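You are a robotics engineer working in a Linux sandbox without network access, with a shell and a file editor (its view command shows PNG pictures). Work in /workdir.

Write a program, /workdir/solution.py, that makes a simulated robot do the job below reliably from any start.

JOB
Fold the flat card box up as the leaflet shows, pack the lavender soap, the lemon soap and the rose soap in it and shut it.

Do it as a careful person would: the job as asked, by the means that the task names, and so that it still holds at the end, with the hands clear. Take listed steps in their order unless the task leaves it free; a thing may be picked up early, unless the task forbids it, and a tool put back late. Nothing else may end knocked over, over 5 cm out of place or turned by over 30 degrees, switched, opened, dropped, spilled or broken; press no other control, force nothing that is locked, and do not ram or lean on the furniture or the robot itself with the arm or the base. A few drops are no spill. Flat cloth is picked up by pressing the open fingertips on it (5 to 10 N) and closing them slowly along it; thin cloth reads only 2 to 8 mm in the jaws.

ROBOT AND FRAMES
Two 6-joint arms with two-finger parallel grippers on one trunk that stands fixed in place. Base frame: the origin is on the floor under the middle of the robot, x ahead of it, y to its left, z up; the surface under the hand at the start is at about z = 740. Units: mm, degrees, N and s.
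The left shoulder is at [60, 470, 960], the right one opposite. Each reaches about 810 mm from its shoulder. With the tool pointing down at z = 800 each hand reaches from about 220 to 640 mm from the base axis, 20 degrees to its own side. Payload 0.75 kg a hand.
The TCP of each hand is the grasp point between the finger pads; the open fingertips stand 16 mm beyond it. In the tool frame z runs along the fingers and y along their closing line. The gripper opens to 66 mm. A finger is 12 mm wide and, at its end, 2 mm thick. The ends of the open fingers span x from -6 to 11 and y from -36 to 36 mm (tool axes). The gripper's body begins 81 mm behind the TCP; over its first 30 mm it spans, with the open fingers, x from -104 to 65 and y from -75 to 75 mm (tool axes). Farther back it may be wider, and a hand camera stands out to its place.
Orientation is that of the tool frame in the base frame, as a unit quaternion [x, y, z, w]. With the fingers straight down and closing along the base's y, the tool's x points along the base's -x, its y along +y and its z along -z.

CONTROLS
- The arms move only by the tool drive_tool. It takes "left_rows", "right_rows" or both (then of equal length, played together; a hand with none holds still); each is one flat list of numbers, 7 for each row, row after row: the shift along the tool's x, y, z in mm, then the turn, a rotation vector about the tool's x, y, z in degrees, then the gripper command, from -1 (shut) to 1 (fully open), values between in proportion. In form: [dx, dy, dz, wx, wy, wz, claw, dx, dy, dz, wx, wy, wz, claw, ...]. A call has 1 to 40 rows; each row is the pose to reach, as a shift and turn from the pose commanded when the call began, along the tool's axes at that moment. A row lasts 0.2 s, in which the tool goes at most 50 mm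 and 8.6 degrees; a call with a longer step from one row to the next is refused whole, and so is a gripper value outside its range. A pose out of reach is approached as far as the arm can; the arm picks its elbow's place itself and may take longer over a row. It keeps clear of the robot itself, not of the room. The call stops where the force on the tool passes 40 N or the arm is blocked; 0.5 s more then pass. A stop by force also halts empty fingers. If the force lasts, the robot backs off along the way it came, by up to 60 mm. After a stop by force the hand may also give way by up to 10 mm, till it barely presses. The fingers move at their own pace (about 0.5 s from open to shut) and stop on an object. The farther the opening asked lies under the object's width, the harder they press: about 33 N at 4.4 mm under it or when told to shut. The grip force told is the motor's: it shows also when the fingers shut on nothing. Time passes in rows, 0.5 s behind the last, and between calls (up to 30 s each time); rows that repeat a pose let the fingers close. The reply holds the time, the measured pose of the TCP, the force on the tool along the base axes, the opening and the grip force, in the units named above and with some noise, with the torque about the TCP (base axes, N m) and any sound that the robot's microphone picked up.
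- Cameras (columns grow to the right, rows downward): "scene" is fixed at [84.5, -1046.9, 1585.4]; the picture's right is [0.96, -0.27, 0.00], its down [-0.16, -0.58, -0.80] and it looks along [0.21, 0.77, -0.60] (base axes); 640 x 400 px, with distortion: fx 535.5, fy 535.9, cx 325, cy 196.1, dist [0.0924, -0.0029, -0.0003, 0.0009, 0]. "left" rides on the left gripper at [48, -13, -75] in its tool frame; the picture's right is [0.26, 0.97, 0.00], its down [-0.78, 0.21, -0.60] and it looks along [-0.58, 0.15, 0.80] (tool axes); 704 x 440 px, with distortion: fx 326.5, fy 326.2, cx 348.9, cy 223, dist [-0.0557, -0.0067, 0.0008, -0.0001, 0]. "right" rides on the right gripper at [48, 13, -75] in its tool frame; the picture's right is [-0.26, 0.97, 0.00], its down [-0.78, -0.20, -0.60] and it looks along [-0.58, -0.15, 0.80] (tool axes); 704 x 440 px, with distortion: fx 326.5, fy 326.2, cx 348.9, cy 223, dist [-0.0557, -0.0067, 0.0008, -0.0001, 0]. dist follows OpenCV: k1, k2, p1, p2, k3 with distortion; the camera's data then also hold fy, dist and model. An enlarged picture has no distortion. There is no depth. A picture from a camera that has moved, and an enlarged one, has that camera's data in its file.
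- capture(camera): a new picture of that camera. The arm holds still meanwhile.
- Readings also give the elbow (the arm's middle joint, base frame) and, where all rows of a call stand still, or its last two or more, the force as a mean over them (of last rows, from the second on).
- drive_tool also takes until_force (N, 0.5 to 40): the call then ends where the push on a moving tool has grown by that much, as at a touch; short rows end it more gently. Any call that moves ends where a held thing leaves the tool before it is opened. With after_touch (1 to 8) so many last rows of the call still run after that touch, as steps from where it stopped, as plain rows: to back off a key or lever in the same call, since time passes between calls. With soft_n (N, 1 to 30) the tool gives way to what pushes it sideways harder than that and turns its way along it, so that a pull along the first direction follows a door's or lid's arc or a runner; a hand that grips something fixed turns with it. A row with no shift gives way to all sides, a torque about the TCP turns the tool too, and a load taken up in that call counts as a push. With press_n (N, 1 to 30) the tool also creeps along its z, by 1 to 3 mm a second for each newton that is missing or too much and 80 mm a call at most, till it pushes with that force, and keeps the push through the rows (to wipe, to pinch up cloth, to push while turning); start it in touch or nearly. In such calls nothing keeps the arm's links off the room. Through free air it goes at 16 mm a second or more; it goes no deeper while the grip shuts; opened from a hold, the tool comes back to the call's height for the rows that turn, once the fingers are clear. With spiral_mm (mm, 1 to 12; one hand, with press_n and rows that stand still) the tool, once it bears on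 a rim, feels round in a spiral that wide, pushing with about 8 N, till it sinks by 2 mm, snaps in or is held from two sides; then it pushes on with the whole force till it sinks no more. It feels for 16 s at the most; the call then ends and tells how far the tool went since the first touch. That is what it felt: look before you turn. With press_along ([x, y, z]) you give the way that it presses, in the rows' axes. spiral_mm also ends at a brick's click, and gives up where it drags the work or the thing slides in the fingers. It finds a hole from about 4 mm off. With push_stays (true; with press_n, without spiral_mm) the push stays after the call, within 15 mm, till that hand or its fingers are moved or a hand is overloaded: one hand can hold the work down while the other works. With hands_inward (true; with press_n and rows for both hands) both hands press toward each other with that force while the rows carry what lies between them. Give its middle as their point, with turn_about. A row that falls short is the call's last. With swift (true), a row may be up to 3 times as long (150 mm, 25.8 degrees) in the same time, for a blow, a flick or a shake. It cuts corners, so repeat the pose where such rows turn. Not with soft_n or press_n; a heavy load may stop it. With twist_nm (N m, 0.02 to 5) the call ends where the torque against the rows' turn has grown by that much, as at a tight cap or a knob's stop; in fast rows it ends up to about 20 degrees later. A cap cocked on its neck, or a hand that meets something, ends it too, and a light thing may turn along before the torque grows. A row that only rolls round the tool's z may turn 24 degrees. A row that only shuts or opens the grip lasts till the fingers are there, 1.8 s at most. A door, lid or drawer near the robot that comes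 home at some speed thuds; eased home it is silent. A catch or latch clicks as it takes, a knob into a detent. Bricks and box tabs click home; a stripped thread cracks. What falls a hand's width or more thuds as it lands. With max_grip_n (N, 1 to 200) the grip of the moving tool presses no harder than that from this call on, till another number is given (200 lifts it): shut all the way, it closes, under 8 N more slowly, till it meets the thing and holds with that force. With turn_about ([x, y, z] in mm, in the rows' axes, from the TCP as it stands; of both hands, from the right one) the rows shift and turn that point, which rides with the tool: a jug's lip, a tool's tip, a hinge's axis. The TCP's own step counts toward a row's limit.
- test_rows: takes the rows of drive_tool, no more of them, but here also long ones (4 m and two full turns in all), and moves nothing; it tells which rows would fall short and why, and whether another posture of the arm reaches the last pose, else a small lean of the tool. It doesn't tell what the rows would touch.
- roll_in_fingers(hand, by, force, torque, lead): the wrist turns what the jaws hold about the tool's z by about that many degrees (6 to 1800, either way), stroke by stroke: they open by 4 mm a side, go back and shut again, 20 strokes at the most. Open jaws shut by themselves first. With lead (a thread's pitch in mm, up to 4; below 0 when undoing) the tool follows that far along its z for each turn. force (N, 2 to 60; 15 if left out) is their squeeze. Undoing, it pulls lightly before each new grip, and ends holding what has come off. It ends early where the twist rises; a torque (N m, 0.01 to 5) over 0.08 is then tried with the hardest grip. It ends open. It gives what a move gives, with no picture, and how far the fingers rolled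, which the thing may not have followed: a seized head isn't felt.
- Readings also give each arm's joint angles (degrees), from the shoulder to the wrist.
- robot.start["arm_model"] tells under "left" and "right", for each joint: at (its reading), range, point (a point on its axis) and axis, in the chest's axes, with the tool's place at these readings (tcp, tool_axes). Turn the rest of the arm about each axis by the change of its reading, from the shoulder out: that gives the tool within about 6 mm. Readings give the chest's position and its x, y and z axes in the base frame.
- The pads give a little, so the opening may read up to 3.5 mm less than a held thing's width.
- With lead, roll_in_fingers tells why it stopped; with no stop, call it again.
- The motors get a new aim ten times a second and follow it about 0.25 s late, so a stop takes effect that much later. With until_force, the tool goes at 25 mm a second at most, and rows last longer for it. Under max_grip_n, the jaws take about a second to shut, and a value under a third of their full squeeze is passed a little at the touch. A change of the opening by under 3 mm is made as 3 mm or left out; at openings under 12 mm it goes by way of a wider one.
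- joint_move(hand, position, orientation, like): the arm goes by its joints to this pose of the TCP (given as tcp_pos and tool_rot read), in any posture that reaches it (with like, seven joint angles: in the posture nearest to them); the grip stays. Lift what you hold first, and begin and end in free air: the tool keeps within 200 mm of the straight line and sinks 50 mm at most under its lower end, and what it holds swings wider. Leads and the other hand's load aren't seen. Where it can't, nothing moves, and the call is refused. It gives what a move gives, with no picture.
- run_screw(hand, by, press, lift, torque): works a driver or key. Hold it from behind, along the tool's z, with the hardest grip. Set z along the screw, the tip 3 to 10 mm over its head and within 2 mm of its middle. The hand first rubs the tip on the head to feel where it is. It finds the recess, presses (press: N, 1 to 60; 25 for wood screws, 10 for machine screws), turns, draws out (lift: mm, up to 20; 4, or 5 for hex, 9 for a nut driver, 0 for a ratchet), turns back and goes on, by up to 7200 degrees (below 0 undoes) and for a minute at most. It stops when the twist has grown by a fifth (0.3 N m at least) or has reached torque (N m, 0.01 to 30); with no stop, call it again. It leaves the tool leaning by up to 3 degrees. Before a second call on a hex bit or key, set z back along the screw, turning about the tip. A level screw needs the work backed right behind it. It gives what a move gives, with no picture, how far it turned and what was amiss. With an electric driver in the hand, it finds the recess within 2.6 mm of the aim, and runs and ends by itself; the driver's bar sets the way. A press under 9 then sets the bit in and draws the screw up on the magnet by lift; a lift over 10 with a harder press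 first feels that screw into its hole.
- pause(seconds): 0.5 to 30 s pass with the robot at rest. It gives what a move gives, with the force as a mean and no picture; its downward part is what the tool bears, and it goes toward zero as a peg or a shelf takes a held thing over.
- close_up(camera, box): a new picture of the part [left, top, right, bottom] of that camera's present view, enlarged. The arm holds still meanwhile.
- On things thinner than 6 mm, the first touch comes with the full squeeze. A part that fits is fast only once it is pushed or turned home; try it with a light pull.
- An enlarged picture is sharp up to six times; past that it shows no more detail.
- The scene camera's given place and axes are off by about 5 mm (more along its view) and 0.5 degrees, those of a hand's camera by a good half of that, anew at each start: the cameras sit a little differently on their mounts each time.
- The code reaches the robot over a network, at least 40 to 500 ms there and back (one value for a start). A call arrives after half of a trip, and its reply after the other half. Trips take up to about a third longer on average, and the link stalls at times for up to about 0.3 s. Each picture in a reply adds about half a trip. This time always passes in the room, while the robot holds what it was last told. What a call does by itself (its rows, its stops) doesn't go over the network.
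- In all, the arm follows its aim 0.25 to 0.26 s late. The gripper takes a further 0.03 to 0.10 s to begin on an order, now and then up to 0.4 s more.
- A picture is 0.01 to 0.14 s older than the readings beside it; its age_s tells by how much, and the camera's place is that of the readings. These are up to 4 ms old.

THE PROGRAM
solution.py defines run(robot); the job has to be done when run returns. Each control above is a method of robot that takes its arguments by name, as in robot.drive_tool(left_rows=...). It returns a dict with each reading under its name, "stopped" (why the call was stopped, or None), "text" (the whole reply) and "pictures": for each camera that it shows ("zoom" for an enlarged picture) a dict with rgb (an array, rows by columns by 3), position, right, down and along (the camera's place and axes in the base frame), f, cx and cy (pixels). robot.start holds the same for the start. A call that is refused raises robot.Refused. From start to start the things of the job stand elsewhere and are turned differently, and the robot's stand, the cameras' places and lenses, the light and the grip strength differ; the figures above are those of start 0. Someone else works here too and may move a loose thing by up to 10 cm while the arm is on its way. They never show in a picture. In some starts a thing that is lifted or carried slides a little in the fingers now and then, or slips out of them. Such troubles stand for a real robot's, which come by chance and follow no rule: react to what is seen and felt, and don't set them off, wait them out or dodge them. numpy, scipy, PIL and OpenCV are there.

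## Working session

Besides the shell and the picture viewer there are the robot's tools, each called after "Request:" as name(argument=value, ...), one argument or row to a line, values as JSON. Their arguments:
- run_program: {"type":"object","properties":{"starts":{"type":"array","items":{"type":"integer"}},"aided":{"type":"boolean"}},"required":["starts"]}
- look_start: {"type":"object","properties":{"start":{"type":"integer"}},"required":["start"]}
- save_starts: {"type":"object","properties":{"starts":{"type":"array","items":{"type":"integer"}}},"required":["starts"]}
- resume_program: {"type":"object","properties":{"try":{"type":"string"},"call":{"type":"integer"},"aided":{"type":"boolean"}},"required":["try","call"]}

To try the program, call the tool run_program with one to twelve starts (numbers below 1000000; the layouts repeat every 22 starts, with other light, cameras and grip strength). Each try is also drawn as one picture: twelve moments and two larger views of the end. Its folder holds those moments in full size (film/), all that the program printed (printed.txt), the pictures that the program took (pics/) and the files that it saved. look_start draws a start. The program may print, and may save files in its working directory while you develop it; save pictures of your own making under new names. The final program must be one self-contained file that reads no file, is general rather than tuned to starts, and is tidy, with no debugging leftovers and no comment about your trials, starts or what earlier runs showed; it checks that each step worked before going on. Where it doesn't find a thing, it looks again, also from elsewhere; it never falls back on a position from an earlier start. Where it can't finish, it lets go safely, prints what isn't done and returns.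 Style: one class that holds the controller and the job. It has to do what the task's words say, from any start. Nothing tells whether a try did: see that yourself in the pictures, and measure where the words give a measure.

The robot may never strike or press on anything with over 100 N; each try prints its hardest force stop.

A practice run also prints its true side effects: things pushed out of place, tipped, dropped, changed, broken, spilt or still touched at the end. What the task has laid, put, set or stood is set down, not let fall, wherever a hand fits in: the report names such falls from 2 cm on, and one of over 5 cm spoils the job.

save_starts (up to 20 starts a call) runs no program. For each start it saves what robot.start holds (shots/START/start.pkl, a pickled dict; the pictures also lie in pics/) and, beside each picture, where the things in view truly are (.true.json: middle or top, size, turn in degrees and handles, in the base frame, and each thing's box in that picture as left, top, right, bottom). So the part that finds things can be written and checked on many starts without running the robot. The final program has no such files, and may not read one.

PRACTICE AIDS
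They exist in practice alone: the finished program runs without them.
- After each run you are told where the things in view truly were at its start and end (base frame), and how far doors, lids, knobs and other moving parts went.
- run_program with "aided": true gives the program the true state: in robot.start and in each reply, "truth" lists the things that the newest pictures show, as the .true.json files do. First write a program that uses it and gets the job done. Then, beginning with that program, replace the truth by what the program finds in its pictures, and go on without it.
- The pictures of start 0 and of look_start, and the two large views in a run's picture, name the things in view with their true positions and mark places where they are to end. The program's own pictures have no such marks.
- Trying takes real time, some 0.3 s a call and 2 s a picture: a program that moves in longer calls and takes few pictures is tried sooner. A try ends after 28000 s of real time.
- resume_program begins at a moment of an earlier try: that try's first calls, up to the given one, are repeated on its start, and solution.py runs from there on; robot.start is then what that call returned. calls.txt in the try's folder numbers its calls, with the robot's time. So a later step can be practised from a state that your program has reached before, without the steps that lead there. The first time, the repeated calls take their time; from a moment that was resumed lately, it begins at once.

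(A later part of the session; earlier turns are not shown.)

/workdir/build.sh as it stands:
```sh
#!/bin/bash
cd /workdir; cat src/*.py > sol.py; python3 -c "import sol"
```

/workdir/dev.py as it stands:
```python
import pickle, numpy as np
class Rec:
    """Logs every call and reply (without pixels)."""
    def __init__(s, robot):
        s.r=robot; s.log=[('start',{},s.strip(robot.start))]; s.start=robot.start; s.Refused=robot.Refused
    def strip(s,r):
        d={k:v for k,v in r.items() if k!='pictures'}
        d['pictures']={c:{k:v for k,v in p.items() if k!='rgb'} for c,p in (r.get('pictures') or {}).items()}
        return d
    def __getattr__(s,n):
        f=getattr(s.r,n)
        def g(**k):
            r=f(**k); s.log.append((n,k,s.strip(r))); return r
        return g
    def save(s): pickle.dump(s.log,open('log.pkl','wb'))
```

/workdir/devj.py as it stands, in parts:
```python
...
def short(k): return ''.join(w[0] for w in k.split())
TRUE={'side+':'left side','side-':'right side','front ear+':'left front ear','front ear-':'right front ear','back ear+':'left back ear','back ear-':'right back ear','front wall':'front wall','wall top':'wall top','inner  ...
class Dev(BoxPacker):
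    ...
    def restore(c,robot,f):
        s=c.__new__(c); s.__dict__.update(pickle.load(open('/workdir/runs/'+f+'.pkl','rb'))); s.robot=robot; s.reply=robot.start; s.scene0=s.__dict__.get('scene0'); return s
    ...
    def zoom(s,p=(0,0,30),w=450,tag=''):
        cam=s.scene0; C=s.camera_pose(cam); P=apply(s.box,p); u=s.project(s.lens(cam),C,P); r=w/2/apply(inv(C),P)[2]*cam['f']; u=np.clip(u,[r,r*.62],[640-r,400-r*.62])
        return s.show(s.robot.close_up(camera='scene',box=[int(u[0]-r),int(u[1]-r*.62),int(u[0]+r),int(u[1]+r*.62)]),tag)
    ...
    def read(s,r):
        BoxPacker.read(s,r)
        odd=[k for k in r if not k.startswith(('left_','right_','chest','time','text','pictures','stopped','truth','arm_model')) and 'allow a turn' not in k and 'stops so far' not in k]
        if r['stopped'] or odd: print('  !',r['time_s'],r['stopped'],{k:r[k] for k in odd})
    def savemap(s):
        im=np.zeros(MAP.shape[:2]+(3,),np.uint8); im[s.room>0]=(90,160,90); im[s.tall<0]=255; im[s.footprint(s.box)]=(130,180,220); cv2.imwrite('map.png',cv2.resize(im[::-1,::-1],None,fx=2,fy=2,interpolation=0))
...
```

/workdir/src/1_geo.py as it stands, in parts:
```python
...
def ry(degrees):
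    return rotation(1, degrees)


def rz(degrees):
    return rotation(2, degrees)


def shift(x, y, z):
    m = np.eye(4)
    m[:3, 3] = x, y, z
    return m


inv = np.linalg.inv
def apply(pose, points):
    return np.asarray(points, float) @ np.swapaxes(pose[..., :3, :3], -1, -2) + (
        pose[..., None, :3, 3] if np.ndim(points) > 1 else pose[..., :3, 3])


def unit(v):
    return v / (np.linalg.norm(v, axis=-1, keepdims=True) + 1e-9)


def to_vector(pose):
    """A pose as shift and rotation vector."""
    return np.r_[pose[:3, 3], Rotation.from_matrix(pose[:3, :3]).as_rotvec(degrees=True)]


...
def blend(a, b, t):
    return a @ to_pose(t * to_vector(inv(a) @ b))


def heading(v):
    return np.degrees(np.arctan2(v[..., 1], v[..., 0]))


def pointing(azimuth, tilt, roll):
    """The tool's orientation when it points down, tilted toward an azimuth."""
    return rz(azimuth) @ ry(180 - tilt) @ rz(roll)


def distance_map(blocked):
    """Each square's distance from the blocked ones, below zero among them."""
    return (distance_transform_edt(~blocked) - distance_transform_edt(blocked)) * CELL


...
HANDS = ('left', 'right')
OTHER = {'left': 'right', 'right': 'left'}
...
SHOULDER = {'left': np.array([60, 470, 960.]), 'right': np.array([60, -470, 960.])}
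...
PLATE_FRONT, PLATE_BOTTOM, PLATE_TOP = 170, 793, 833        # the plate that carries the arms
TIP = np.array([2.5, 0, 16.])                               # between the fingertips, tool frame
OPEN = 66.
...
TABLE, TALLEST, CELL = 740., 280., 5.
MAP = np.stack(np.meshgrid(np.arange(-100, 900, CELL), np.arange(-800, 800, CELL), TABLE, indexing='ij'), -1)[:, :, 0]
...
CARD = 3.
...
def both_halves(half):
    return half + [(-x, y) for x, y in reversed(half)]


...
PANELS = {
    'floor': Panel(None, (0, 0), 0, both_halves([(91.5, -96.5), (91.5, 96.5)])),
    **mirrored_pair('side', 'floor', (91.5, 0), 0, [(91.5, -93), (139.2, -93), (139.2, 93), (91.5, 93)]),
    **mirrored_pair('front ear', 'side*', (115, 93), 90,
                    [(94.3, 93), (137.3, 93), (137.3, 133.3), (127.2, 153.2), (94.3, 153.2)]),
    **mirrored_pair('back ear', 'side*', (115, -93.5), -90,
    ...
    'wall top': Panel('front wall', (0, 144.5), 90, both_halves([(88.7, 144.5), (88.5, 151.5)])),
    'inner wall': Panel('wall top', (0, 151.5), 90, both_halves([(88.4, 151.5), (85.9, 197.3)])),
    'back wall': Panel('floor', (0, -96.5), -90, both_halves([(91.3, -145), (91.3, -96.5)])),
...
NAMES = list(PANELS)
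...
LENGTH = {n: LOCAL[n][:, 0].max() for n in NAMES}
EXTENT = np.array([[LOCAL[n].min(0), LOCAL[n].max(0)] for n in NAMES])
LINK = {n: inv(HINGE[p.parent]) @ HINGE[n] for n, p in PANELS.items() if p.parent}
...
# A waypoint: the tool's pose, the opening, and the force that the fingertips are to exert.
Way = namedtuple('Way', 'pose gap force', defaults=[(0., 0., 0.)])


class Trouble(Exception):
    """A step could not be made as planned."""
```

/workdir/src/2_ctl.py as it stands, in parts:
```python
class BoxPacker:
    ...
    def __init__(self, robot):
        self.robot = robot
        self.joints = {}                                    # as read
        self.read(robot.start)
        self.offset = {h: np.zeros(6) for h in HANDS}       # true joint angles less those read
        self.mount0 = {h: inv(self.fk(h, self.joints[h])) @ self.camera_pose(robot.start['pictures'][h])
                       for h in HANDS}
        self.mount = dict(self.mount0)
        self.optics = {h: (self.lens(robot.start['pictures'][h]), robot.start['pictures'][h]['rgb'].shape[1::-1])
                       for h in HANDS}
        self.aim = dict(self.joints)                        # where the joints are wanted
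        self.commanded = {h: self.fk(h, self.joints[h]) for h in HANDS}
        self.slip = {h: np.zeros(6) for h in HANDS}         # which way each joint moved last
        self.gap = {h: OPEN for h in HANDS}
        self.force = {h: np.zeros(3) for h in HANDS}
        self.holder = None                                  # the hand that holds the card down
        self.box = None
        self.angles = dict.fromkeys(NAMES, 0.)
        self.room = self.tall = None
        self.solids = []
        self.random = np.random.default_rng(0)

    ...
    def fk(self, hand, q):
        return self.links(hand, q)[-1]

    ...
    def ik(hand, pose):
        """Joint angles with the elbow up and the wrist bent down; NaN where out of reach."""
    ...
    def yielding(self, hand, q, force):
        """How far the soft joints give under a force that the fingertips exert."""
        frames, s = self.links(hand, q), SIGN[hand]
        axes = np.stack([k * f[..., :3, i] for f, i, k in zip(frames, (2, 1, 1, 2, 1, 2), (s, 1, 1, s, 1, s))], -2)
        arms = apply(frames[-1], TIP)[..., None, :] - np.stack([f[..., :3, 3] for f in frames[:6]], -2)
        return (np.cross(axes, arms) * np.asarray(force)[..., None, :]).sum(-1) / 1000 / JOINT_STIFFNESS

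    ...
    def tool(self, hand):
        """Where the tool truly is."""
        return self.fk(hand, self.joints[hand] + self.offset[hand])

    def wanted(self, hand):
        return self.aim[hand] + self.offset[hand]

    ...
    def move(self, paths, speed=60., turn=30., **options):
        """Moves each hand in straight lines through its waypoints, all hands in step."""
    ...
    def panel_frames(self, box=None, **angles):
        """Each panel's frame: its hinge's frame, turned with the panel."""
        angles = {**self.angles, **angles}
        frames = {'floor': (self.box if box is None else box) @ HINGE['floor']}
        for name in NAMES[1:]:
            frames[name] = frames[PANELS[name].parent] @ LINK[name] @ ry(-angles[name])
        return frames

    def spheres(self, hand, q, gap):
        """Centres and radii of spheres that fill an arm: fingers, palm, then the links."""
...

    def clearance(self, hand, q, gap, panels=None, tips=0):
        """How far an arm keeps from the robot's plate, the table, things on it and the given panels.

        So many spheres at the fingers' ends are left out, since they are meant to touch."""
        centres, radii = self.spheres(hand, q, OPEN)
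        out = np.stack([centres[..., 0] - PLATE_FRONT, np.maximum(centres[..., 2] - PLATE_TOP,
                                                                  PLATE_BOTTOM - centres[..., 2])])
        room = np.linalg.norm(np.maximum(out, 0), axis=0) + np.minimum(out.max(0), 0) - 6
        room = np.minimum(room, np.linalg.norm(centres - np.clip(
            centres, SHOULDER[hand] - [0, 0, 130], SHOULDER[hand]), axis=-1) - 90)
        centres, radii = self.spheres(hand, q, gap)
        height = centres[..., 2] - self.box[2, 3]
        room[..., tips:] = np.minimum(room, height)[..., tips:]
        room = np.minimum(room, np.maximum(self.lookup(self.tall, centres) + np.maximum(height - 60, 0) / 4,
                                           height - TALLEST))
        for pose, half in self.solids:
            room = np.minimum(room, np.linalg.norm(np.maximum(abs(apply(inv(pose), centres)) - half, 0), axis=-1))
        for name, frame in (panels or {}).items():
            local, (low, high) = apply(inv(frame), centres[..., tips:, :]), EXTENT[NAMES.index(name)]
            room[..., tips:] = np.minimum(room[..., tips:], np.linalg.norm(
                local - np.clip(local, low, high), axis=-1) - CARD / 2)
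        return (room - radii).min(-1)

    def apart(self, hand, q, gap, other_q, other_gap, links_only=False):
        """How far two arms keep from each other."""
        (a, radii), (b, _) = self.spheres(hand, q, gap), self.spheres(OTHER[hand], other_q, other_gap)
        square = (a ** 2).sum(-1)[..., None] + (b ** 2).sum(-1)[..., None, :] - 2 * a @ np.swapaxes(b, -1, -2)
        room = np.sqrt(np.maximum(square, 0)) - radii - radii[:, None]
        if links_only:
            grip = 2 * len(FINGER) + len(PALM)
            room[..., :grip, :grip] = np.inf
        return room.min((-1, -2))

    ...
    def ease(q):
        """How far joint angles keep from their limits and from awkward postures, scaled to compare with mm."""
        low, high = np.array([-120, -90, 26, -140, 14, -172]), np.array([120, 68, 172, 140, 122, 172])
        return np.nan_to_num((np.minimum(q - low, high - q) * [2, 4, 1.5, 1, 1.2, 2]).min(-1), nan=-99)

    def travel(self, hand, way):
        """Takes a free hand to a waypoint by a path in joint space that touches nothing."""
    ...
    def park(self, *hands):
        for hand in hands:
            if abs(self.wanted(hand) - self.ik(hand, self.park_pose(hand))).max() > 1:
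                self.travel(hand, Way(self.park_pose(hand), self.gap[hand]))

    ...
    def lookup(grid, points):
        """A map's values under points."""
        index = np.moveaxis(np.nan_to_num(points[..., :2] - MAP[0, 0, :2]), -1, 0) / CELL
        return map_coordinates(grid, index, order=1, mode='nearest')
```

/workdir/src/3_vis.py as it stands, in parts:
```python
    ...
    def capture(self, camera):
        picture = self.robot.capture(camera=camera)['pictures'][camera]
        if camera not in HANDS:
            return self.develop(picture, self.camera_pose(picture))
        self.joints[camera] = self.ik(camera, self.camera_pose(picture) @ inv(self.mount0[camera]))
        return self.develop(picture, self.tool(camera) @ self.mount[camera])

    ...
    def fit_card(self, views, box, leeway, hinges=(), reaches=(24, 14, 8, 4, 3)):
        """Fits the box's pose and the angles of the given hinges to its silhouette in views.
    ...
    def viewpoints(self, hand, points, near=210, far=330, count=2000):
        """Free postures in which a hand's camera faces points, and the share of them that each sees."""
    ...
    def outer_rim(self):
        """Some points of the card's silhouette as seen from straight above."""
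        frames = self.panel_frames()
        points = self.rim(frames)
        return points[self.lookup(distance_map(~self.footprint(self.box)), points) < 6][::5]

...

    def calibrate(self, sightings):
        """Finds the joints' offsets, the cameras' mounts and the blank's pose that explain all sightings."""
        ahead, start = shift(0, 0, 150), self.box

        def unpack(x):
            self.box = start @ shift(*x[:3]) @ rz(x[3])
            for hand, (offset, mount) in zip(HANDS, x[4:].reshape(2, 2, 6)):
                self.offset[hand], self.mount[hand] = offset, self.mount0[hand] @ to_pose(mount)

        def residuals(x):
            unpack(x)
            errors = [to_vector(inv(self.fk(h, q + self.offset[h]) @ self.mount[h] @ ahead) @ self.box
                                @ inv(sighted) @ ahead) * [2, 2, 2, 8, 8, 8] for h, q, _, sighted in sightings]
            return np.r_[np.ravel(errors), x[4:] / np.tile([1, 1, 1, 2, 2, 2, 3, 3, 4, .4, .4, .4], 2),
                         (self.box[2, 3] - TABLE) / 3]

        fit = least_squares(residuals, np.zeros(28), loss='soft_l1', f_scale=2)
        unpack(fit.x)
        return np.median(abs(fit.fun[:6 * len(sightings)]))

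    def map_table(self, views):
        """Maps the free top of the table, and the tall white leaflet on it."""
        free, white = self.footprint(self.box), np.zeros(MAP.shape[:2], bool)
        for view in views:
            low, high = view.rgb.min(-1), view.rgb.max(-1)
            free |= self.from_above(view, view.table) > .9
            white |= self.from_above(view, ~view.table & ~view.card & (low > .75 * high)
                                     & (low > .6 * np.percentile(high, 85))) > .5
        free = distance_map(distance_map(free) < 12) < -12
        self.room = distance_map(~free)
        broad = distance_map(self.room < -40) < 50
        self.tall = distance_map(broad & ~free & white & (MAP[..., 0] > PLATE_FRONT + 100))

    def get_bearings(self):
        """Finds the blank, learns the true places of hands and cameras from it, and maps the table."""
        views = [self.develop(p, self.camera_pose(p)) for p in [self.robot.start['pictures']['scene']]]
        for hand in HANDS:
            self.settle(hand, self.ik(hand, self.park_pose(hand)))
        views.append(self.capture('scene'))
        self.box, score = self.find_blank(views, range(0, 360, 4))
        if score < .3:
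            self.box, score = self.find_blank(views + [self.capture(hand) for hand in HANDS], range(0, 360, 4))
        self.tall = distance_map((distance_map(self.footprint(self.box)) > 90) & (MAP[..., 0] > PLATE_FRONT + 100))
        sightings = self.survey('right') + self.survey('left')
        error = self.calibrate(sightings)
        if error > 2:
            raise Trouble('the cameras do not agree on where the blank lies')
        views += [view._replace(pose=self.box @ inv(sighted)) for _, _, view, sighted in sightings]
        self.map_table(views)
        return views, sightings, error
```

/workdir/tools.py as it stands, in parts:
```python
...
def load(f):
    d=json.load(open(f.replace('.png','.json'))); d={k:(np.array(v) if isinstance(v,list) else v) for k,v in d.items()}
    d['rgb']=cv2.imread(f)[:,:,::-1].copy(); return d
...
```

View /workdir/runs/026_start4/map.png

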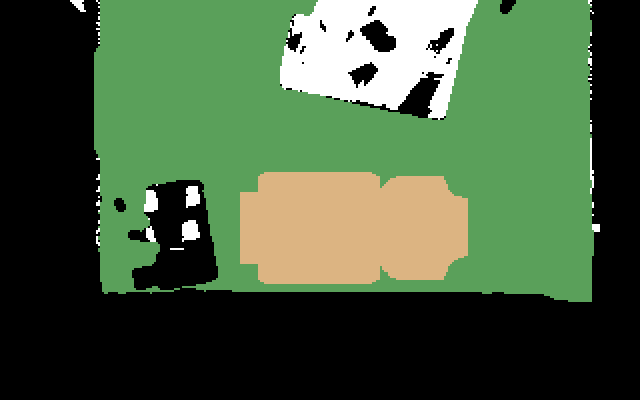

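```bash
cd /workdir; python3 - <<'E'
s=open('src/1_geo.py').read()
s=s.replace("both_halves([(88.4, 151.5), (85.9, 197.3)])),","both_halves([\n        (88.4, 151.5), (85.9, 197.3), (67.7, 197.3), (66, 200.3), (34, 200.3), (32.3, 197.3)])),")
s=s.replace('''Way = namedtuple('Way', 'pose gap force', defaults=[(0., 0., 0.)])
''','''Way = namedtuple('Way', 'pose gap force', defaults=[(0., 0., 0.)])
# A waypoint in the box's frame, with its speed, the hinges' angles there, and the direction in
# which a lag is to be made up by more force.
Key = namedtuple('Key', 'pose gap force speed angles track', defaults=[(0., 0., 0.), 60., {}, None])
# One way of doing a step: the working hand and its keys, and how the other hand holds the card.
Plan = namedtuple('Plan', 'margin hand keys hold')
UP = np.array([0, 0, 1.])


def tip_at(point, orientation, gap=0., finger=0):
    """The tool's pose that puts one fingertip (+1 or -1), or the spot between them, at a point."""
    pose = orientation.copy()
    pose[..., :3, 3] = point - orientation[..., :3, :3] @ (TIP + [0, finger * gap / 2, 0])
    return pose
''')
open('src/1_geo.py','w').write(s)
s=open('src/2_ctl.py').read()
a=s.index("    def clearance(self"); b=s.index("    def apart(self")
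s=s[:a]+'''    def off_robot(self, hand, q):
        """How far an arm keeps from the robot's plate and its own shoulder."""
        centres, radii = self.spheres(hand, q, OPEN)
        ahead = centres[..., 0] - PLATE_FRONT
        above = np.maximum(centres[..., 2] - PLATE_TOP, PLATE_BOTTOM - centres[..., 2])
        plate = np.hypot(np.maximum(ahead, 0), np.maximum(above, 0)) + np.minimum(np.maximum(ahead, above), 0) - 6
        shoulder = np.linalg.norm(centres - np.clip(centres, SHOULDER[hand] - 130 * UP, SHOULDER[hand]), axis=-1) - 90
        return (np.minimum(plate, shoulder) - radii).min(-1)

    def clearance(self, hand, q, gap, panels=None, tips=0):
        """How far an arm keeps from the robot, the table, things on it and the given panels.

        So many spheres at the fingers' ends may touch the table and the panels."""
        centres, radii = self.spheres(hand, q, gap)
        height = centres[..., 2] - self.box[2, 3]
        room = np.maximum(self.lookup(self.tall, centres) + np.maximum(height - 60, 0) / 4, height - TALLEST)
        room[..., tips:] = np.minimum(room, height)[..., tips:]
        for pose, half in self.solids:
            room = np.minimum(room, np.linalg.norm(np.maximum(abs(apply(inv(pose), centres)) - half, 0), axis=-1))
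        for name, frame in (panels or {}).items():
            local, (low, high) = apply(inv(frame), centres[..., tips:, :]), EXTENT[NAMES.index(name)]
            room[..., tips:] = np.minimum(room[..., tips:], np.linalg.norm(
                local - np.clip(local, low, high), axis=-1) - CARD / 2)
        return np.minimum((room - radii).min(-1), self.off_robot(hand, q))

'''+s[b:]
s=s.replace("self.holder = None                                  # the hand that holds the card down","self.holding = {}                                   # the poses in which hands press on the card")
open('src/2_ctl.py','w').write(s)
s=open('src/3_vis.py').read()
s=s.replace('''    def calibrate(self, sightings):
        """Finds the joints' offsets, the cameras' mounts and the blank's pose that explain all sightings."""''','''    def calibrate(self, sightings, touches=()):
        """Finds the joints' offsets, the cameras' mounts and the blank's pose that explain what was seen and felt."""''')
s=s.replace('''            return np.r_[np.ravel(errors), x[4:]''','''            heights = [apply(self.fk(h, q + self.offset[h]), TIP)[2] - self.box[2, 3] - CARD for h, q in touches]
            return np.r_[np.ravel(errors), np.multiply(heights, 5), x[4:]''')
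s=s.replace('''        broad = distance_map(self.room < -40) < 50
        self.tall = distance_map(broad & ~free & white & (MAP[..., 0] > PLATE_FRONT + 100))
''','''        white = distance_map(distance_map(white & ~free) < 30) < -30
        broad = distance_map(distance_map(white) < -65) < 100
        self.tall = distance_map(broad & ~free & (MAP[..., 0] > PLATE_FRONT + 100))
''')
s=s.replace('''        self.map_table(views)
''','''        self.map_table(views)
        self.calibrate(sightings, [(hand, self.touch_floor(hand)) for hand in HANDS])
''')
open('src/3_vis.py','w').write(s)
E
cat > src/4_plan.py <<'E'

    # ------------------------------------------------------------------ choosing how to do a step

    def postures(self, hand, poses, gaps, forces, panels=None, tips=6):
        """For poses in the base frame: the joints' true and commanded angles, and the margin that they leave."""
        q = self.ik(hand, poses)
        margin = self.ease(q)
        commanded, good = q.copy(), margin > 0
        gaps, forces = np.broadcast_to(gaps, margin.shape), np.broadcast_to(forces, margin.shape + (3,))
        commanded[good] += self.yielding(hand, q[good], forces[good])
        margin[good] = np.min([margin[good], self.ease(commanded[good]) + 15, self.off_robot(hand, commanded[good]),
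                               self.clearance(hand, q[good], gaps[good], panels, tips)], axis=0)
        return q, commanded, margin

    def presses(self, spots, count):
        """Random poses, in the box's frame, in which shut fingers press on one of the spots."""
        spots = np.array([(x, y, CARD) for x, y in spots])
        uniform = self.random.uniform
        azimuth = uniform(-180, 180, count)
        orientations = pointing(azimuth, uniform(0, 35, count), azimuth + uniform(-180, 180, count))
        return tip_at(spots[self.random.integers(len(spots), size=count)], orientations)

    @staticmethod
    def bracing(force, press=22.):
        """The force with which one hand holds the card against the other's."""
        return np.multiply(force, [-.6, -.6, 0]) - press * UP

    def best_plan(self, box, options, spots, moving=(), hands=HANDS, count=500):
        """Of the optional lists of keys, hands and holds, those that leave the widest margin."""
        best, turn = Plan(-np.inf, None, None, None), box[:3, :3].T
        still = {name: frame for name, frame in self.panel_frames(box).items() if name not in moving}
        for hand in hands:
            other, tried = OTHER[hand], []
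            for keys in options:
                poses, gaps, forces = (np.array(column) for column in list(zip(*keys))[:3])
                q, commanded, margin = self.postures(hand, box @ poses, gaps, forces @ turn, still)
                tried.append((margin.min(), keys, q, commanded, gaps, forces))
            tried = sorted(tried, key=lambda option: -option[0])[:3]
            if tried[0][0] < max(best.margin, 0):
                continue
            holds = self.presses(spots, count)
            kept = other in self.holding and min(np.linalg.norm(
                apply(inv(box) @ self.holding[other], TIP)[:2] - spots, axis=1)) < 12
            if kept:
                holds[0] = inv(box) @ self.holding[other]
            hold_q, _, free = self.postures(other, box @ holds, 0, self.bracing(0), self.panel_frames(box), 10)
            for margin, keys, q, commanded, gaps, forces in tried:
                room = np.minimum(free, margin)
                for k in range(len(keys) - 1, -1, -1 - len(keys) // 7):
                    live = room > max(best.margin - 5, 0)
                    pressed = hold_q[live] + self.yielding(other, hold_q[live], self.bracing(forces[k]) @ turn)
                    panels = {name: frame for name, frame in self.panel_frames(box, **keys[k].angles).items()
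                              if name in moving}
                    room[~live] = -np.inf
                    room[live] = np.min([room[live], self.apart(other, hold_q[live], 0, q[k], gaps[k]) - 8,
                                         self.apart(other, pressed, OPEN, commanded[k], OPEN, links_only=True),
                                         self.clearance(other, hold_q[live], 0, panels, 10),
                                         self.off_robot(other, pressed)], axis=0)
                room[0] += 5 * (kept and room[0] > 5)
                if room.max() > best.margin:
                    best = Plan(room.max(), hand, keys, holds[room.argmax()])
        return best

    # ------------------------------------------------------------------ working on the card

    def press(self, poses, force=22., gap=0.):
        """Sets hands down in poses given in the box's frame, and presses."""
        poses = {hand: self.box @ pose for hand, pose in poses.items()}
        for hand, pose in poses.items():
            self.travel(hand, Way(shift(0, 0, 25) @ pose, gap))
        self.move({h: [Way(shift(0, 0, 3) @ pose, gap)] for h, pose in poses.items()})
        self.move({h: [Way(pose, gap, -2 * UP), Way(pose, gap, -force * UP)] for h, pose in poses.items()}, speed=15)
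        self.holding.update(poses)

    def let_go(self, *hands):
        """Lifts hands that press on the card."""
        hands = [hand for hand in hands or HANDS if self.holding.pop(hand, None) is not None]
        if hands:
            self.move({h: [Way(self.tool(h), self.gap[h]), Way(shift(0, 0, 25) @ self.tool(h), self.gap[h])]
                       for h in hands})

    def touch_floor(self, hand):
        """The joints' readings with the fingertips resting on the box's floor."""
        poses = self.box @ self.presses([(30, 0), (30, 50), (-30, 50)], 400)
        margin = self.postures(hand, poses, 0, np.zeros(3), tips=10)[2] - 200 * poses[:, 2, 2]
        self.press({hand: inv(self.box) @ poses[margin.argmax()]}, force=6)
        joints = self.joints[hand]
        self.let_go()
        self.park(hand)
        return joints

    def follow(self, hand, keys, limit=14.):
        """Takes a hand through keys while the other braces the card; returns the lag at each tracked key."""
        other, turn, extra, lags, pending = OTHER[hand], self.box[:3, :3], 0., [], []
        for key, following in zip(keys, keys[1:] + [None]):
            track = np.zeros(3) if key.track is None else turn @ key.track
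            pending.append(Way(self.box @ key.pose, key.gap, turn @ key.force + extra * track))
            if key.track is None and following and following.speed == key.speed:
                continue
            paths = {hand: pending}
            if other in self.holding:
                paths[other] = [Way(self.holding[other], self.gap[other], self.bracing(way.force)) for way in pending]
            self.move(paths, speed=key.speed)
            if key.track is not None:
                q, tip = self.wanted(hand), apply(pending[-1].pose, TIP)
                give = (apply(self.fk(hand, q + self.yielding(hand, q, track)), TIP) - tip) @ track
                lags.append((tip - apply(self.tool(hand), TIP)) @ track)
                extra = np.clip(extra + .8 * lags[-1] / give, -limit / 4, limit)
            self.note(hand, key, extra)
            pending = []
        return lags

    def note(self, hand, key, extra):
        pass

    def perform(self, plan):
        other = OTHER[plan.hand]
        self.let_go(plan.hand)
        if other not in self.holding or abs(self.holding[other] - self.box @ plan.hold).max() > .01:
            self.let_go(other)
            if self.apart(other, self.ik(other, self.box @ plan.hold), 0, self.wanted(plan.hand), OPEN) < 60:
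                self.park(plan.hand)
            self.press({other: plan.hold})
        self.travel(plan.hand, Way(self.box @ plan.keys[0].pose, plan.keys[0].gap))
        return self.follow(plan.hand, plan.keys)

    def crease(self, name):
        """A panel's hinge in the box's frame."""
        return self.panel_frames(np.eye(4))[PANELS[name].parent] @ LINK[name]

    def round_crease(self, name, orientation, gap, along):
        """A maker of keys that put the outer fingertip at an angle and a distance from a panel's hinge."""
        hinge = self.crease(name)
        finger = np.sign(orientation[:3, 1] @ hinge[:3, 0])

        def key(angle, radius, push=0., fold=0., speed=60., tracked=False, lean=0., panel=None):
            frame = hinge @ ry(-angle)
            turned = hinge @ ry(lean) @ inv(hinge) @ orientation
            return Key(tip_at(apply(frame, [radius, along, -CARD / 2]), turned, gap, finger), gap,
                       frame[:3, :3] @ [-push, 0, fold], speed, {name: angle if panel is None else panel},
                       frame[:3, 2] if tracked else None)
        return key

    def side_keys(self, name, along, lean, flip, push=12., top=150.):
        """Lifts a side wall by its edge, with the friction of a finger, and bends it well past upright."""
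        key = self.round_crease(name, self.crease(name) @ pointing(180, lean, flip), 30., along)
        edge = LENGTH[name]
        keys = [key(35, edge + 25, panel=0), key(6, edge + 8, panel=0), key(0, edge + 6, fold=-2, speed=20),
                key(0, edge, fold=-2, speed=20), key(0, edge, push, -2, speed=20)]
        keys += [key(angle, edge, push * share, fold, 14, True) for angle, share, fold in
                 ((8, 1, 1), (18, 1, 2), (30, 1, 3), (45, .7, 3), (60, .3, 3))]
        keys += [key(angle, radius, 0, 3, 40, True) for angle, radius in
                 ((78, 42), (100, 39), (120, 39), (138, 39), (top, 39), (top, 39))]
        return keys + [key(120, 39), key(90, 39, panel=90), key(65, 45, panel=90), key(65, 85, panel=90)]

    def drag(self, goal, holds, force=10.):
        """Slides the card to a new pose with both hands."""
        start = self.box
        self.press(holds, force)
        paths = {}
        for hand, hold in holds.items():
            poses = [blend(start, goal, t) @ hold for t in np.linspace(0, 1, 5)]
            pull = force * (.35 * unit(poses[-1][:3, 3] - poses[0][:3, 3]) - UP)
            paths[hand] = [Way(pose, 0, pull) for pose in poses] + [Way(poses[-1], 0, -force * UP)]
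        self.move(paths, speed=50)
        self.box = goal
        self.let_go()

    def look(self, hand, hinges=(), points=None):
        """Looks at the card with a free hand, and corrects its pose and the angles of the given hinges."""
        q, share = self.viewpoints(hand, self.outer_rim() if points is None else points)
        if not len(q):
            raise Trouble('there is no place to look from')
        effort = np.linalg.norm((q - self.wanted(hand)) * [2, 2, 1.5, 1, 1, 1], axis=1)
        self.travel(hand, Way(self.fk(hand, q[(share - effort / 700).argmax()]), self.gap[hand]))
        view = self.capture(hand)
        box, angles, agreeing = self.fit_card([view], self.box, [15, 15, .3, .1, .1, 4], hinges)
        self.box = shift(*box[:2, 3], self.box[2, 3]) @ rz(heading(box[:3, 0]))
        self.angles.update(angles)
        return view, agreeing
E
./build.sh
cat >> devj.py <<'E'
def note(s,hand,key,extra):
    d=apply(inv(s.box)@s.tool(hand),TIP)-apply(key.pose,TIP)
    print('   ',{k[:7]:round(v) for k,v in key.angles.items()},'err',d,'extra %.1f'%extra,'F',np.array(s.reply[hand+'_contact_force'])@s.box[:3,:3],'hold',apply(inv(s.box)@s.tool(OTHER[hand]),TIP))
    if getattr(s,'watch',None) and key.track is not None: s.zoom(*s.watch)
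Dev.note=note
def upright(j,h,x,y):
    p=apply(j.box,[x,y,CARD]); return inv(j.box)@tip_at(p,pointing(heading(p-SHOULDER[h]),0,0))
def descr(j,p):
    print('plan',round(p.margin,1),p.hand,'hold',apply(p.hold,TIP),'tilt %.0f'%np.degrees(np.arccos(-p.hold[2,2])),'q',j.ik(p.hand,j.box@p.keys[len(p.keys)//2].pose),j.ik(OTHER[p.hand],j.box@p.hold))
E
cat > /tmp/t2.py <<'E'
import sys; sys.path.insert(0,'/workdir')
from devj import *
class R: start={}
j=Dev.restore(R(),'026_start4/cal'); j.holding={}
views,sight=pickle.load(open('runs/026_start4/views.pkl','rb'))
new=[]
for h,q,v,X in sight:
    t=time.time(); b,_,n=j.fit_card([v],v.pose@X,[100,100,50,20,20,30],reaches=(4,3,3)); new.append((h,q,v,inv(v.pose)@b)); print(n,to_vector(inv(v.pose@X)@b),round(time.time()-t,1))
print(j.calibrate(new),j.pose(),j.offset,[to_vector(inv(j.mount0[h])@j.mount[h]) for h in HANDS])
j.map_table(views); import os; os.chdir('v'); j.savemap()
for x in (380,400,420,440):
  for yaw in (-20,0,20):
    j.box=shift(x,-20,741)@rz(yaw); t=time.time(); out=[]
    for n in ('side-','side+'):
        p=j.best_plan(j.box,[j.side_keys(n,0,18,f) for f in (90,-90)],[(x,0) for x in (-60,-40,-20,0,20,40,60)],[n,n.replace('side','front ear'),n.replace('side','back ear')]); out.append((round(p.margin),p.hand) if p.hand else None)
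    print(x,yaw,out,round(time.time()-t,1))
E
python3 /tmp/t2.py
```

```text
174 [ 0.  0. -0. -0.  0. -0.] 0.0
191 [-0.  0. -0. -0.  0.  0.] 0.0
203 [-0.1  0.1 -0.2 -0.   0.1  0. ] 0.1
216 [ 0.1 -0.2 -0.9 -0.  -0.3  0. ] 0.1
227 [ 0.  0. -0. -0.  0. -0.] 0.0
207 [-0.1 -0.1 -0.4 -0.   0.1  0. ] 0.0
234 [-0. -0. -0.  0.  0.  0.] 0.0
260 [-0.  0.  0.  0. -0.  0.] 0.0
235 [ 0.   0.  -0.1 -0.   0.  -0. ] 0.1
213 [-0. -0.  0.  0. -0.  0.] 0.1
186 [-0.1  0.   0.   0.  -0.   0. ] 0.0
205 [-0.  0.  0. -0.  0.  0.] 0.0
251 [-0. -0.  0.  0. -0. -0.] 0.1
192 [ 0.  -0.  -0.4 -0.   0.2 -0. ] 0.1
0.7168853306644591 [327.9  -3.4 740.5   0. ] {'left': array([-0.4, -0.2, -0.1,  1.3,  1. , -0.8]), 'right': array([ 0.5, -0.1,  0. , -2.1,  0.8, -1.1])} [array([ 2.2,  0.4,  0.8,  0. , -0.1, -0. ]), array([-1.3,  0.6,  6.3,  0.2,  0.1,  0. ])]
380 -20 [None, None] 0.0
380 0 [None, None] 0.0
380 20 [None, None] 0.0
400 -20 [None, None] 0.0
400 0 [None, None] 0.0
400 20 [None, None] 0.0
420 -20 [(12, 'left'), None] 0.2
420 0 [(2, 'left'), None] 0.1
420 20 [(12, 'right'), None] 0.1
440 -20 [(12, 'left'), None] 0.1
440 0 [(12, 'right'), None] 0.1
440 20 [(12, 'right'), None] 0.1
```

```bash
cd /workdir; cat >> devj.py <<'E'
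def why(j,box,keys,moving):
    poses,gaps,forces=(np.array(c) for c in list(zip(*keys))[:3]); still={n:f for n,f in j.panel_frames(box).items() if n not in moving}
    for h in HANDS:
        q=j.ik(h,box@poses); c=q+j.yielding(h,q,forces@box[:3,:3].T); I=lambda a:np.nan_to_num(a,nan=-99).round().astype(int)
        print(h,'ease',I(j.ease(q)),'\n  robot',I(np.minimum(j.off_robot(h,q),j.off_robot(h,c))),'\n  env',I(j.clearance(h,q,gaps,None,6)),'\n  panels',I(j.clearance(h,q,gaps,still,6)),q[4])
E
cat > /tmp/t2.py <<'E'
import sys; sys.path.insert(0,'/workdir')
from devj import *
class R: start={}
j=Dev.restore(R(),'026_start4/cal'); j.holding={}
views,sight=pickle.load(open('runs/026_start4/views.pkl','rb'))
j.map_table(views); import os; os.chdir('v'); j.savemap()
j.box=shift(400,-20,741); n='side+'
why(j,j.box,j.side_keys(n,0,18,90),[n,n.replace('side','front ear'),n.replace('side','back ear')]); n='side-'
why(j,j.box,j.side_keys(n,0,18,90),[n,n.replace('side','front ear'),n.replace('side','back ear')])
E
python3 /tmp/t2.py
```

```text
left ease [-99 -99 -99 -99 -99 -99 -99 -99 -99 -99 -99 -99 -99 -99 -99 -99 -99 -99 -99 -99] 
  robot [-99 -99 -99 -99 -99 -99 -99 -99 -99 -99 -99 -99 -99 -99 -99 -99 -99 -99 -99 -99] 
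  env [-99 -99 -99 -99 -99 -99 -99 -99 -99 -99 -99 -99 -99 -99 -99 -99 -99 -99 -99 -99] 
  panels [-99 -99 -99 -99 -99 -99 -99 -99 -99 -99 -99 -99 -99 -99 -99 -99 -99 -99 -99 -99] [42.5  nan  nan  nan  nan  nan]
right ease [-99 -99 -99 -99 -99 -99 -99 -99 -99 -99 -99 -99 -99 -99 -99 -99 -99 -99 -99 -99] 
  robot [-99 -99 -99 -99 -99 -99 -99 -99 -99 -99 -99 -99 -99 -99 -99 -99 -99 -99 -99 -99] 
  env [-99 -99 -99 -99 -99 -99 -99 -99 -99 -99 -99 -99 -99 -99 -99 -99 -99 -99 -99 -99] 
  panels [-99 -99 -99 -99 -99 -99 -99 -99 -99 -99 -99 -99 -99 -99 -99 -99 -99 -99 -99 -99] [40.4  nan  nan  nan  nan  nan]
left ease [53 48 47 47 47 48 49 50 52 53 54 54 54 54 53 53 54 54 53 58] 
  robot [  6 -18 -16 -10 -10  -9  -5   3  16  28  40  52  62  69  73  73  62  46  31  42] 
  env [  6 -18 -16 -10 -10  -9  -5   3  16  28  40  52  48  41  34  34  48  46  31  42] 
  panels [  6 -18 -16 -10 -10  -9  -5   3  16  28  40  50  45  38  31  31  45  46  31  42] [ 73.2  48.3  75.  -21.6  53.4  -4.3]
right ease [-10 -13 -13 -12 -12 -11  -9  -7  -4   0   4   8  11  13  14  14  11   6   1   1] 
  robot [  6 -18 -16 -10 -10  -9  -5   3  16  28  40  52  62  69  73  73  62  46  31  42] 
  env [  6 -18 -16 -10 -10  -9  -5   3  16  28  40  52  48  41  34  34  48  46  31  42] 
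  panels [  6 -18 -16 -10 -10  -9  -5   3  16  28  40  50  45  38  31  31  45  46  31  42] [ 71.7  41.4  89.  -23.9  46.3 177.8]
```

Request:
run_program(
  starts=[4,1,6],
  aided=true,
)

```text
start 4: the program ran to its end; ended at 124 s after 45 calls; force stops 0; side effects: none; picture: runs/027_start4/film.png
truly, at the start (base frame, mm): flat card box middle [330.0, 0.0, 741.0], turned -180.0 degrees; lavender soap middle [239.0, 316.0, 761.0], turned -78.0 degrees; flat card box inside top [330.0, -2.0, 743.0], turned -180.0 degrees; lemon soap middle [318.0, 330.0, 761.0], turned -83.0 degrees; rose soap middle [397.0, 343.0, 761.0], turned -77.0 degrees; flat card box right side middle [214.0, 0.0, 741.0], turned to 0.0 degrees (shut 90.0, open 0.0); flat card box front wall middle [330.0, 120.0, 741.0], turned to -0.0 degrees (shut 90.0, open 0.0); flat card box right front ear middle [214.0, 122.0, 741.0], turned to -0.0 degrees (shut 90.0, open 0.0); flat card box back wall middle [330.0, -121.0, 741.0], turned to -0.0 degrees (shut 90.0, open 0.0); flat card box wall top middle [330.0, 148.0, 741.0], turned to -0.0 degrees (shut 90.0, open 0.0); flat card box right back ear middle [215.0, -121.0, 741.0], turned to 0.0 degrees (shut 90.0, open 0.0); flat card box left side middle [446.0, 0.0, 741.0], turned to 0.0 degrees (shut 90.0, open 0.0); flat card box inner wall middle [330.0, 175.0, 741.0], turned to 0.0 degrees (shut 90.0, open 0.0); flat card box left front ear middle [446.0, 122.0, 741.0], turned to -0.0 degrees (shut 90.0, open 0.0); flat card box left back ear middle [445.0, -121.0, 741.0], turned to 0.0 degrees (shut 90.0, open 0.0); flat card box lid middle [330.0, -237.0, 741.0], turned to 0.0 degrees (shut 90.0, open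 0.0)
truly, at the end (base frame, mm): flat card box middle [330.0, 0.0, 741.0], turned -180.0 degrees; lavender soap middle [239.0, 316.0, 761.0], turned -78.0 degrees; flat card box inside top [330.0, -2.0, 743.0], turned -180.0 degrees; lemon soap middle [318.0, 330.0, 761.0], turned -83.0 degrees; rose soap middle [397.0, 343.0, 761.0], turned -77.0 degrees; flat card box lid flap middle [330.0, -348.0, 741.0], turned to -0.0 degrees (shut 90.0, open 0.0); soap board middle [318.0, 330.0, 745.0], turned -81.0 degrees; flat card box lid middle [330.0, -237.0, 741.0], turned to -0.0 degrees (shut 90.0, open 0.0); flat card box left lid wing middle [436.0, -240.0, 741.0], turned to 0.0 degrees (shut 90.0, open 0.0); flat card box right lid wing middle [224.0, -240.0, 741.0], turned to -0.0 degrees (shut 90.0, open 0.0); flat card box inner wall middle [330.0, 175.0, 742.0], turned to -0.0 degrees (shut 90.0, open 0.0); flat card box wall top middle [330.0, 148.0, 742.0], turned to -0.0 degrees (shut 90.0, open 0.0); flat card box back wall middle [330.0, -121.0, 741.0], turned to 0.0 degrees (shut 90.0, open 0.0)
truly, parts that move: flat card box right side turns from 90 (shut) to 0 (open) degrees: 0 at the start, 0 to 0 on the way, 0 at the end; flat card box front wall turns from 90 (shut) to 0 (open) degrees: -0 at the start, -0 to -0 on the way, 0 at the end; flat card box right front ear turns from 90 (shut) to 0 (open) degrees: -0 at the start, -0 to -0 on the way, 0 at the end; flat card box back wall turns from 90 (shut) to 0 (open) degrees: -0 at the start, -0 to -0 on the way, 0 at the end; flat card box wall top turns from 90 (shut) to 0 (open) degrees: -0 at the start, -0 to -0 on the way, -0 at the end; flat card box right back ear turns from 90 (shut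) to 0 (open) degrees: 0 at the start, 0 to 0 on the way, 0 at the end; flat card box left side turns from 90 (shut) to 0 (open) degrees: 0 at the start, 0 to 0 on the way, 0 at the end; flat card box inner wall turns from 90 (shut) to 0 (open) degrees: 0 at the start, 0 to 0 on the way, -0 at the end
[327.8  -3.1 740.7  -0.1] 14 0.5409517121591414 {'left': array([-0.4,  0.1, -0.4,  1.3,  1.1, -0.8]), 'right': array([ 0.6, -0.1,  0.1, -2.1,  0.8, -0.8])} [array([ 1.5,  0.7, -0.8, -0. ,  0. ,  0. ]), array([-0.5,  0.1,  5.9,  0.1,  0. , -0. ])]
checkpoint cal call 45 t 123.7
end t 123.7 real 234

start 1: the program ran to its end; ended at 128 s after 43 calls; force stops 0; side effects: none; picture: runs/027_start1/film.png
truly, at the start (base frame, mm): flat card box middle [339.0, -127.0, 741.0], turned 135.0 degrees; lavender soap middle [496.0, 158.0, 761.0], turned -131.0 degrees; flat card box inside top [338.0, -129.0, 743.0], turned 135.0 degrees; lemon soap middle [553.0, 102.0, 761.0], turned -136.0 degrees; rose soap middle [610.0, 46.0, 761.0], turned -130.0 degrees; flat card box left side middle [421.0, -209.0, 741.0], turned to 0.0 degrees (shut 90.0, open 0.0); flat card box left back ear middle [336.0, -294.0, 741.0], turned to 0.0 degrees (shut 90.0, open 0.0); flat card box left front ear middle [507.0, -123.0, 741.0], turned to -0.0 degrees (shut 90.0, open 0.0); flat card box back wall middle [254.0, -213.0, 741.0], turned to -0.0 degrees (shut 90.0, open 0.0); flat card box right front ear middle [344.0, 41.0, 741.0], turned to -0.0 degrees (shut 90.0, open 0.0); flat card box front wall middle [425.0, -42.0, 741.0], turned to -0.0 degrees (shut 90.0, open 0.0); card box leaflet middle [556.0, -477.0, 873.0], turned -126.0 degrees; flat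 card box left lid wing middle [245.0, -372.0, 741.0], turned to 0.0 degrees (shut 90.0, open 0.0); flat card box wall top middle [444.0, -23.0, 741.0], turned to -0.0 degrees (shut 90.0, open 0.0); flat card box inner wall middle [463.0, -4.0, 741.0], turned to 0.0 degrees (shut 90.0, open 0.0); flat card box right side middle [257.0, -46.0, 741.0], turned to 0.0 degrees (shut 90.0, open 0.0)
truly, at the end (base frame, mm): flat card box middle [339.0, -128.0, 741.0], turned 135.0 degrees; lavender soap middle [496.0, 158.0, 761.0], turned -131.0 degrees; flat card box inside top [338.0, -129.0, 743.0], turned 135.0 degrees; lemon soap middle [553.0, 102.0, 761.0], turned -136.0 degrees; rose soap middle [610.0, 46.0, 761.0], turned -130.0 degrees; card box leaflet middle [556.0, -477.0, 873.0], turned -126.0 degrees; flat card box left lid wing middle [245.0, -372.0, 741.0], turned to 0.0 degrees (shut 90.0, open 0.0); flat card box left back ear middle [336.0, -294.0, 742.0], turned to 0.0 degrees (shut 90.0, open 0.0); flat card box lid middle [172.0, -295.0, 741.0], turned to -0.0 degrees (shut 90.0, open 0.0); flat card box back wall middle [254.0, -213.0, 741.0], turned to 0.0 degrees (shut 90.0, open 0.0); flat card box left side middle [421.0, -209.0, 742.0], turned to 0.0 degrees (shut 90.0, open 0.0); flat card box lid flap middle [94.0, -373.0, 741.0], turned to -0.0 degrees (shut 90.0, open 0.0)
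truly, parts that move: flat card box left side turns from 90 (shut) to 0 (open) degrees: 0 at the start, 0 to 0 on the way, 0 at the end; flat card box left back ear turns from 90 (shut) to 0 (open) degrees: 0 at the start, 0 to 0 on the way, 0 at the end; flat card box left front ear turns from 90 (shut) to 0 (open) degrees: -0 at the start, -0 to -0 on the way, 0 at the end; flat card box back wall turns from 90 (shut) to 0 (open) degrees: -0 at the start, -0 to -0 on the way, 0 at the end; flat card box right front ear turns from 90 (shut) to 0 (open) degrees: -0 at the start, -0 to -0 on the way, 0 at the end; flat card box front wall turns from 90 (shut) to 0 (open) degrees: -0 at the start, -0 to -0 on the way, 0 at the end; flat card box left lid wing turns from 90 (shut) to 0 (open) degrees: 0 at the start, 0 to 0 on the way, 0 at the end; flat card box wall top turns from 90 (shut) to 0 (open) degrees: -0 at the start, -0 to -0 on the way, -0 at the end
[ 336.5 -127.2  742.5  -45. ] 14 0.7945870369618968 {'left': array([-0.2, -0.6,  0.7, -0.4,  1.2,  1. ]), 'right': array([-0.4, -0.6,  0.2,  2.5,  0.4,  2. ])} [array([0.6, 1.5, 6.6, 0.1, 0.2, 0.1]), array([ 0. ,  2.7,  1.5, -0.5, -0.1,  0. ])]
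checkpoint cal call 43 t 127.3
end t 127.3 real 243

start 6: the program ran to its end; ended at 94 s after 43 calls; force stops 0; side effects: none; picture: runs/027_start6/film.png
truly, at the start (base frame, mm): flat card box middle [268.0, -198.0, 741.0], turned 135.0 degrees; lavender soap middle [416.0, 95.0, 761.0], turned -129.0 degrees; flat card box inside top [267.0, -199.0, 743.0], turned 135.0 degrees; lemon soap middle [475.0, 41.0, 761.0], turned -134.0 degrees; rose soap middle [534.0, -13.0, 761.0], turned -128.0 degrees; flat card box left side middle [350.0, -280.0, 741.0], turned to 0.0 degrees (shut 90.0, open 0.0); flat card box left front ear middle [437.0, -193.0, 741.0], turned to -0.0 degrees (shut 90.0, open 0.0); flat card box right front ear middle [273.0, -30.0, 741.0], turned to -0.0 degrees (shut 90.0, open 0.0); soap board middle [475.0, 41.0, 745.0], turned -132.0 degrees; flat card box inner wall middle [392.0, -74.0, 741.0], turned to 0.0 degrees (shut 90.0, open 0.0); flat card box front wall middle [354.0, -113.0, 741.0], turned to -0.0 degrees (shut 90.0, open 0.0); flat card box wall top middle [373.0, -93.0, 741.0], turned to -0.0 degrees (shut 90.0, open 0.0); flat card box left back ear middle [265.0, -365.0, 741.0], turned to 0.0 degrees (shut 90.0, open 0.0); flat card box back wall middle [183.0, -284.0, 741.0], turned to -0.0 degrees (shut 90.0, open 0.0); flat card box right side middle [187.0, -116.0, 741.0], turned to 0.0 degrees (shut 90.0, open 0.0); flat card box left lid wing middle [174.0, -442.0, 741.0], turned to 0.0 degrees (shut 90.0, open 0.0)
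truly, at the end (base frame, mm): flat card box middle [268.0, -198.0, 741.0], turned 135.0 degrees; lavender soap middle [416.0, 95.0, 761.0], turned -129.0 degrees; flat card box inside top [267.0, -199.0, 743.0], turned 135.0 degrees; lemon soap middle [475.0, 41.0, 761.0], turned -134.0 degrees; rose soap middle [534.0, -13.0, 761.0], turned -128.0 degrees; flat card box left back ear middle [265.0, -364.0, 742.0], turned to 0.0 degrees (shut 90.0, open 0.0); flat card box left side middle [350.0, -279.0, 741.0], turned to 0.0 degrees (shut 90.0, open 0.0); flat card box left lid wing middle [174.0, -442.0, 741.0], turned to -0.0 degrees (shut 90.0, open 0.0); card box leaflet middle [631.0, -501.0, 873.0], turned -139.0 degrees; flat card box back wall middle [183.0, -283.0, 741.0], turned to 0.0 degrees (shut 90.0, open 0.0); flat card box lid middle [101.0, -365.0, 741.0], turned to -0.0 degrees (shut 90.0, open 0.0); flat card box left front ear middle [437.0, -193.0, 742.0], turned to 0.0 degrees (shut 90.0, open 0.0)
truly, parts that move: flat card box left side turns from 90 (shut) to 0 (open) degrees: 0 at the start, 0 to 0 on the way, 0 at the end; flat card box left front ear turns from 90 (shut) to 0 (open) degrees: -0 at the start, -0 to -0 on the way, 0 at the end; flat card box right front ear turns from 90 (shut) to 0 (open) degrees: -0 at the start, -0 to -0 on the way, 0 at the end; flat card box inner wall turns from 90 (shut) to 0 (open) degrees: 0 at the start, 0 to 0 on the way, -0 at the end; flat card box front wall turns from 90 (shut) to 0 (open) degrees: -0 at the start, -0 to -0 on the way, 0 at the end; flat card box wall top turns from 90 (shut) to 0 (open) degrees: -0 at the start, -0 to -0 on the way, -0 at the end; flat card box left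 back ear turns from 90 (shut) to 0 (open) degrees: 0 at the start, 0 to 0 on the way, 0 at the end; flat card box back wall turns from 90 (shut) to 0 (open) degrees: -0 at the start, -0 to -0 on the way, 0 at the end
[ 268.4 -197.6  743.3  -45. ] 14 0.7061417450577752 {'left': array([-1.2, -0.3,  0.5,  2.6,  0.8, -2.8]), 'right': array([-1.2, -0.5,  0.3,  4.1, -0.3, -1.2])} [array([ 2.5, -1.1,  3.2, -0.2, -0.1,  0. ]), array([-1. ,  0.2,  2.2, -0. ,  0.1,  0. ])]
checkpoint cal call 43 t 93.6
end t 93.6 real 182
```

```bash
cd /workdir; python3 -c "
import cv2,numpy as np
cv2.imwrite('v/s.png',np.hstack([cv2.imread(f'runs/027_start{s}/map.png') for s in (4,1,6)]))"
```

```text
(no output)
```

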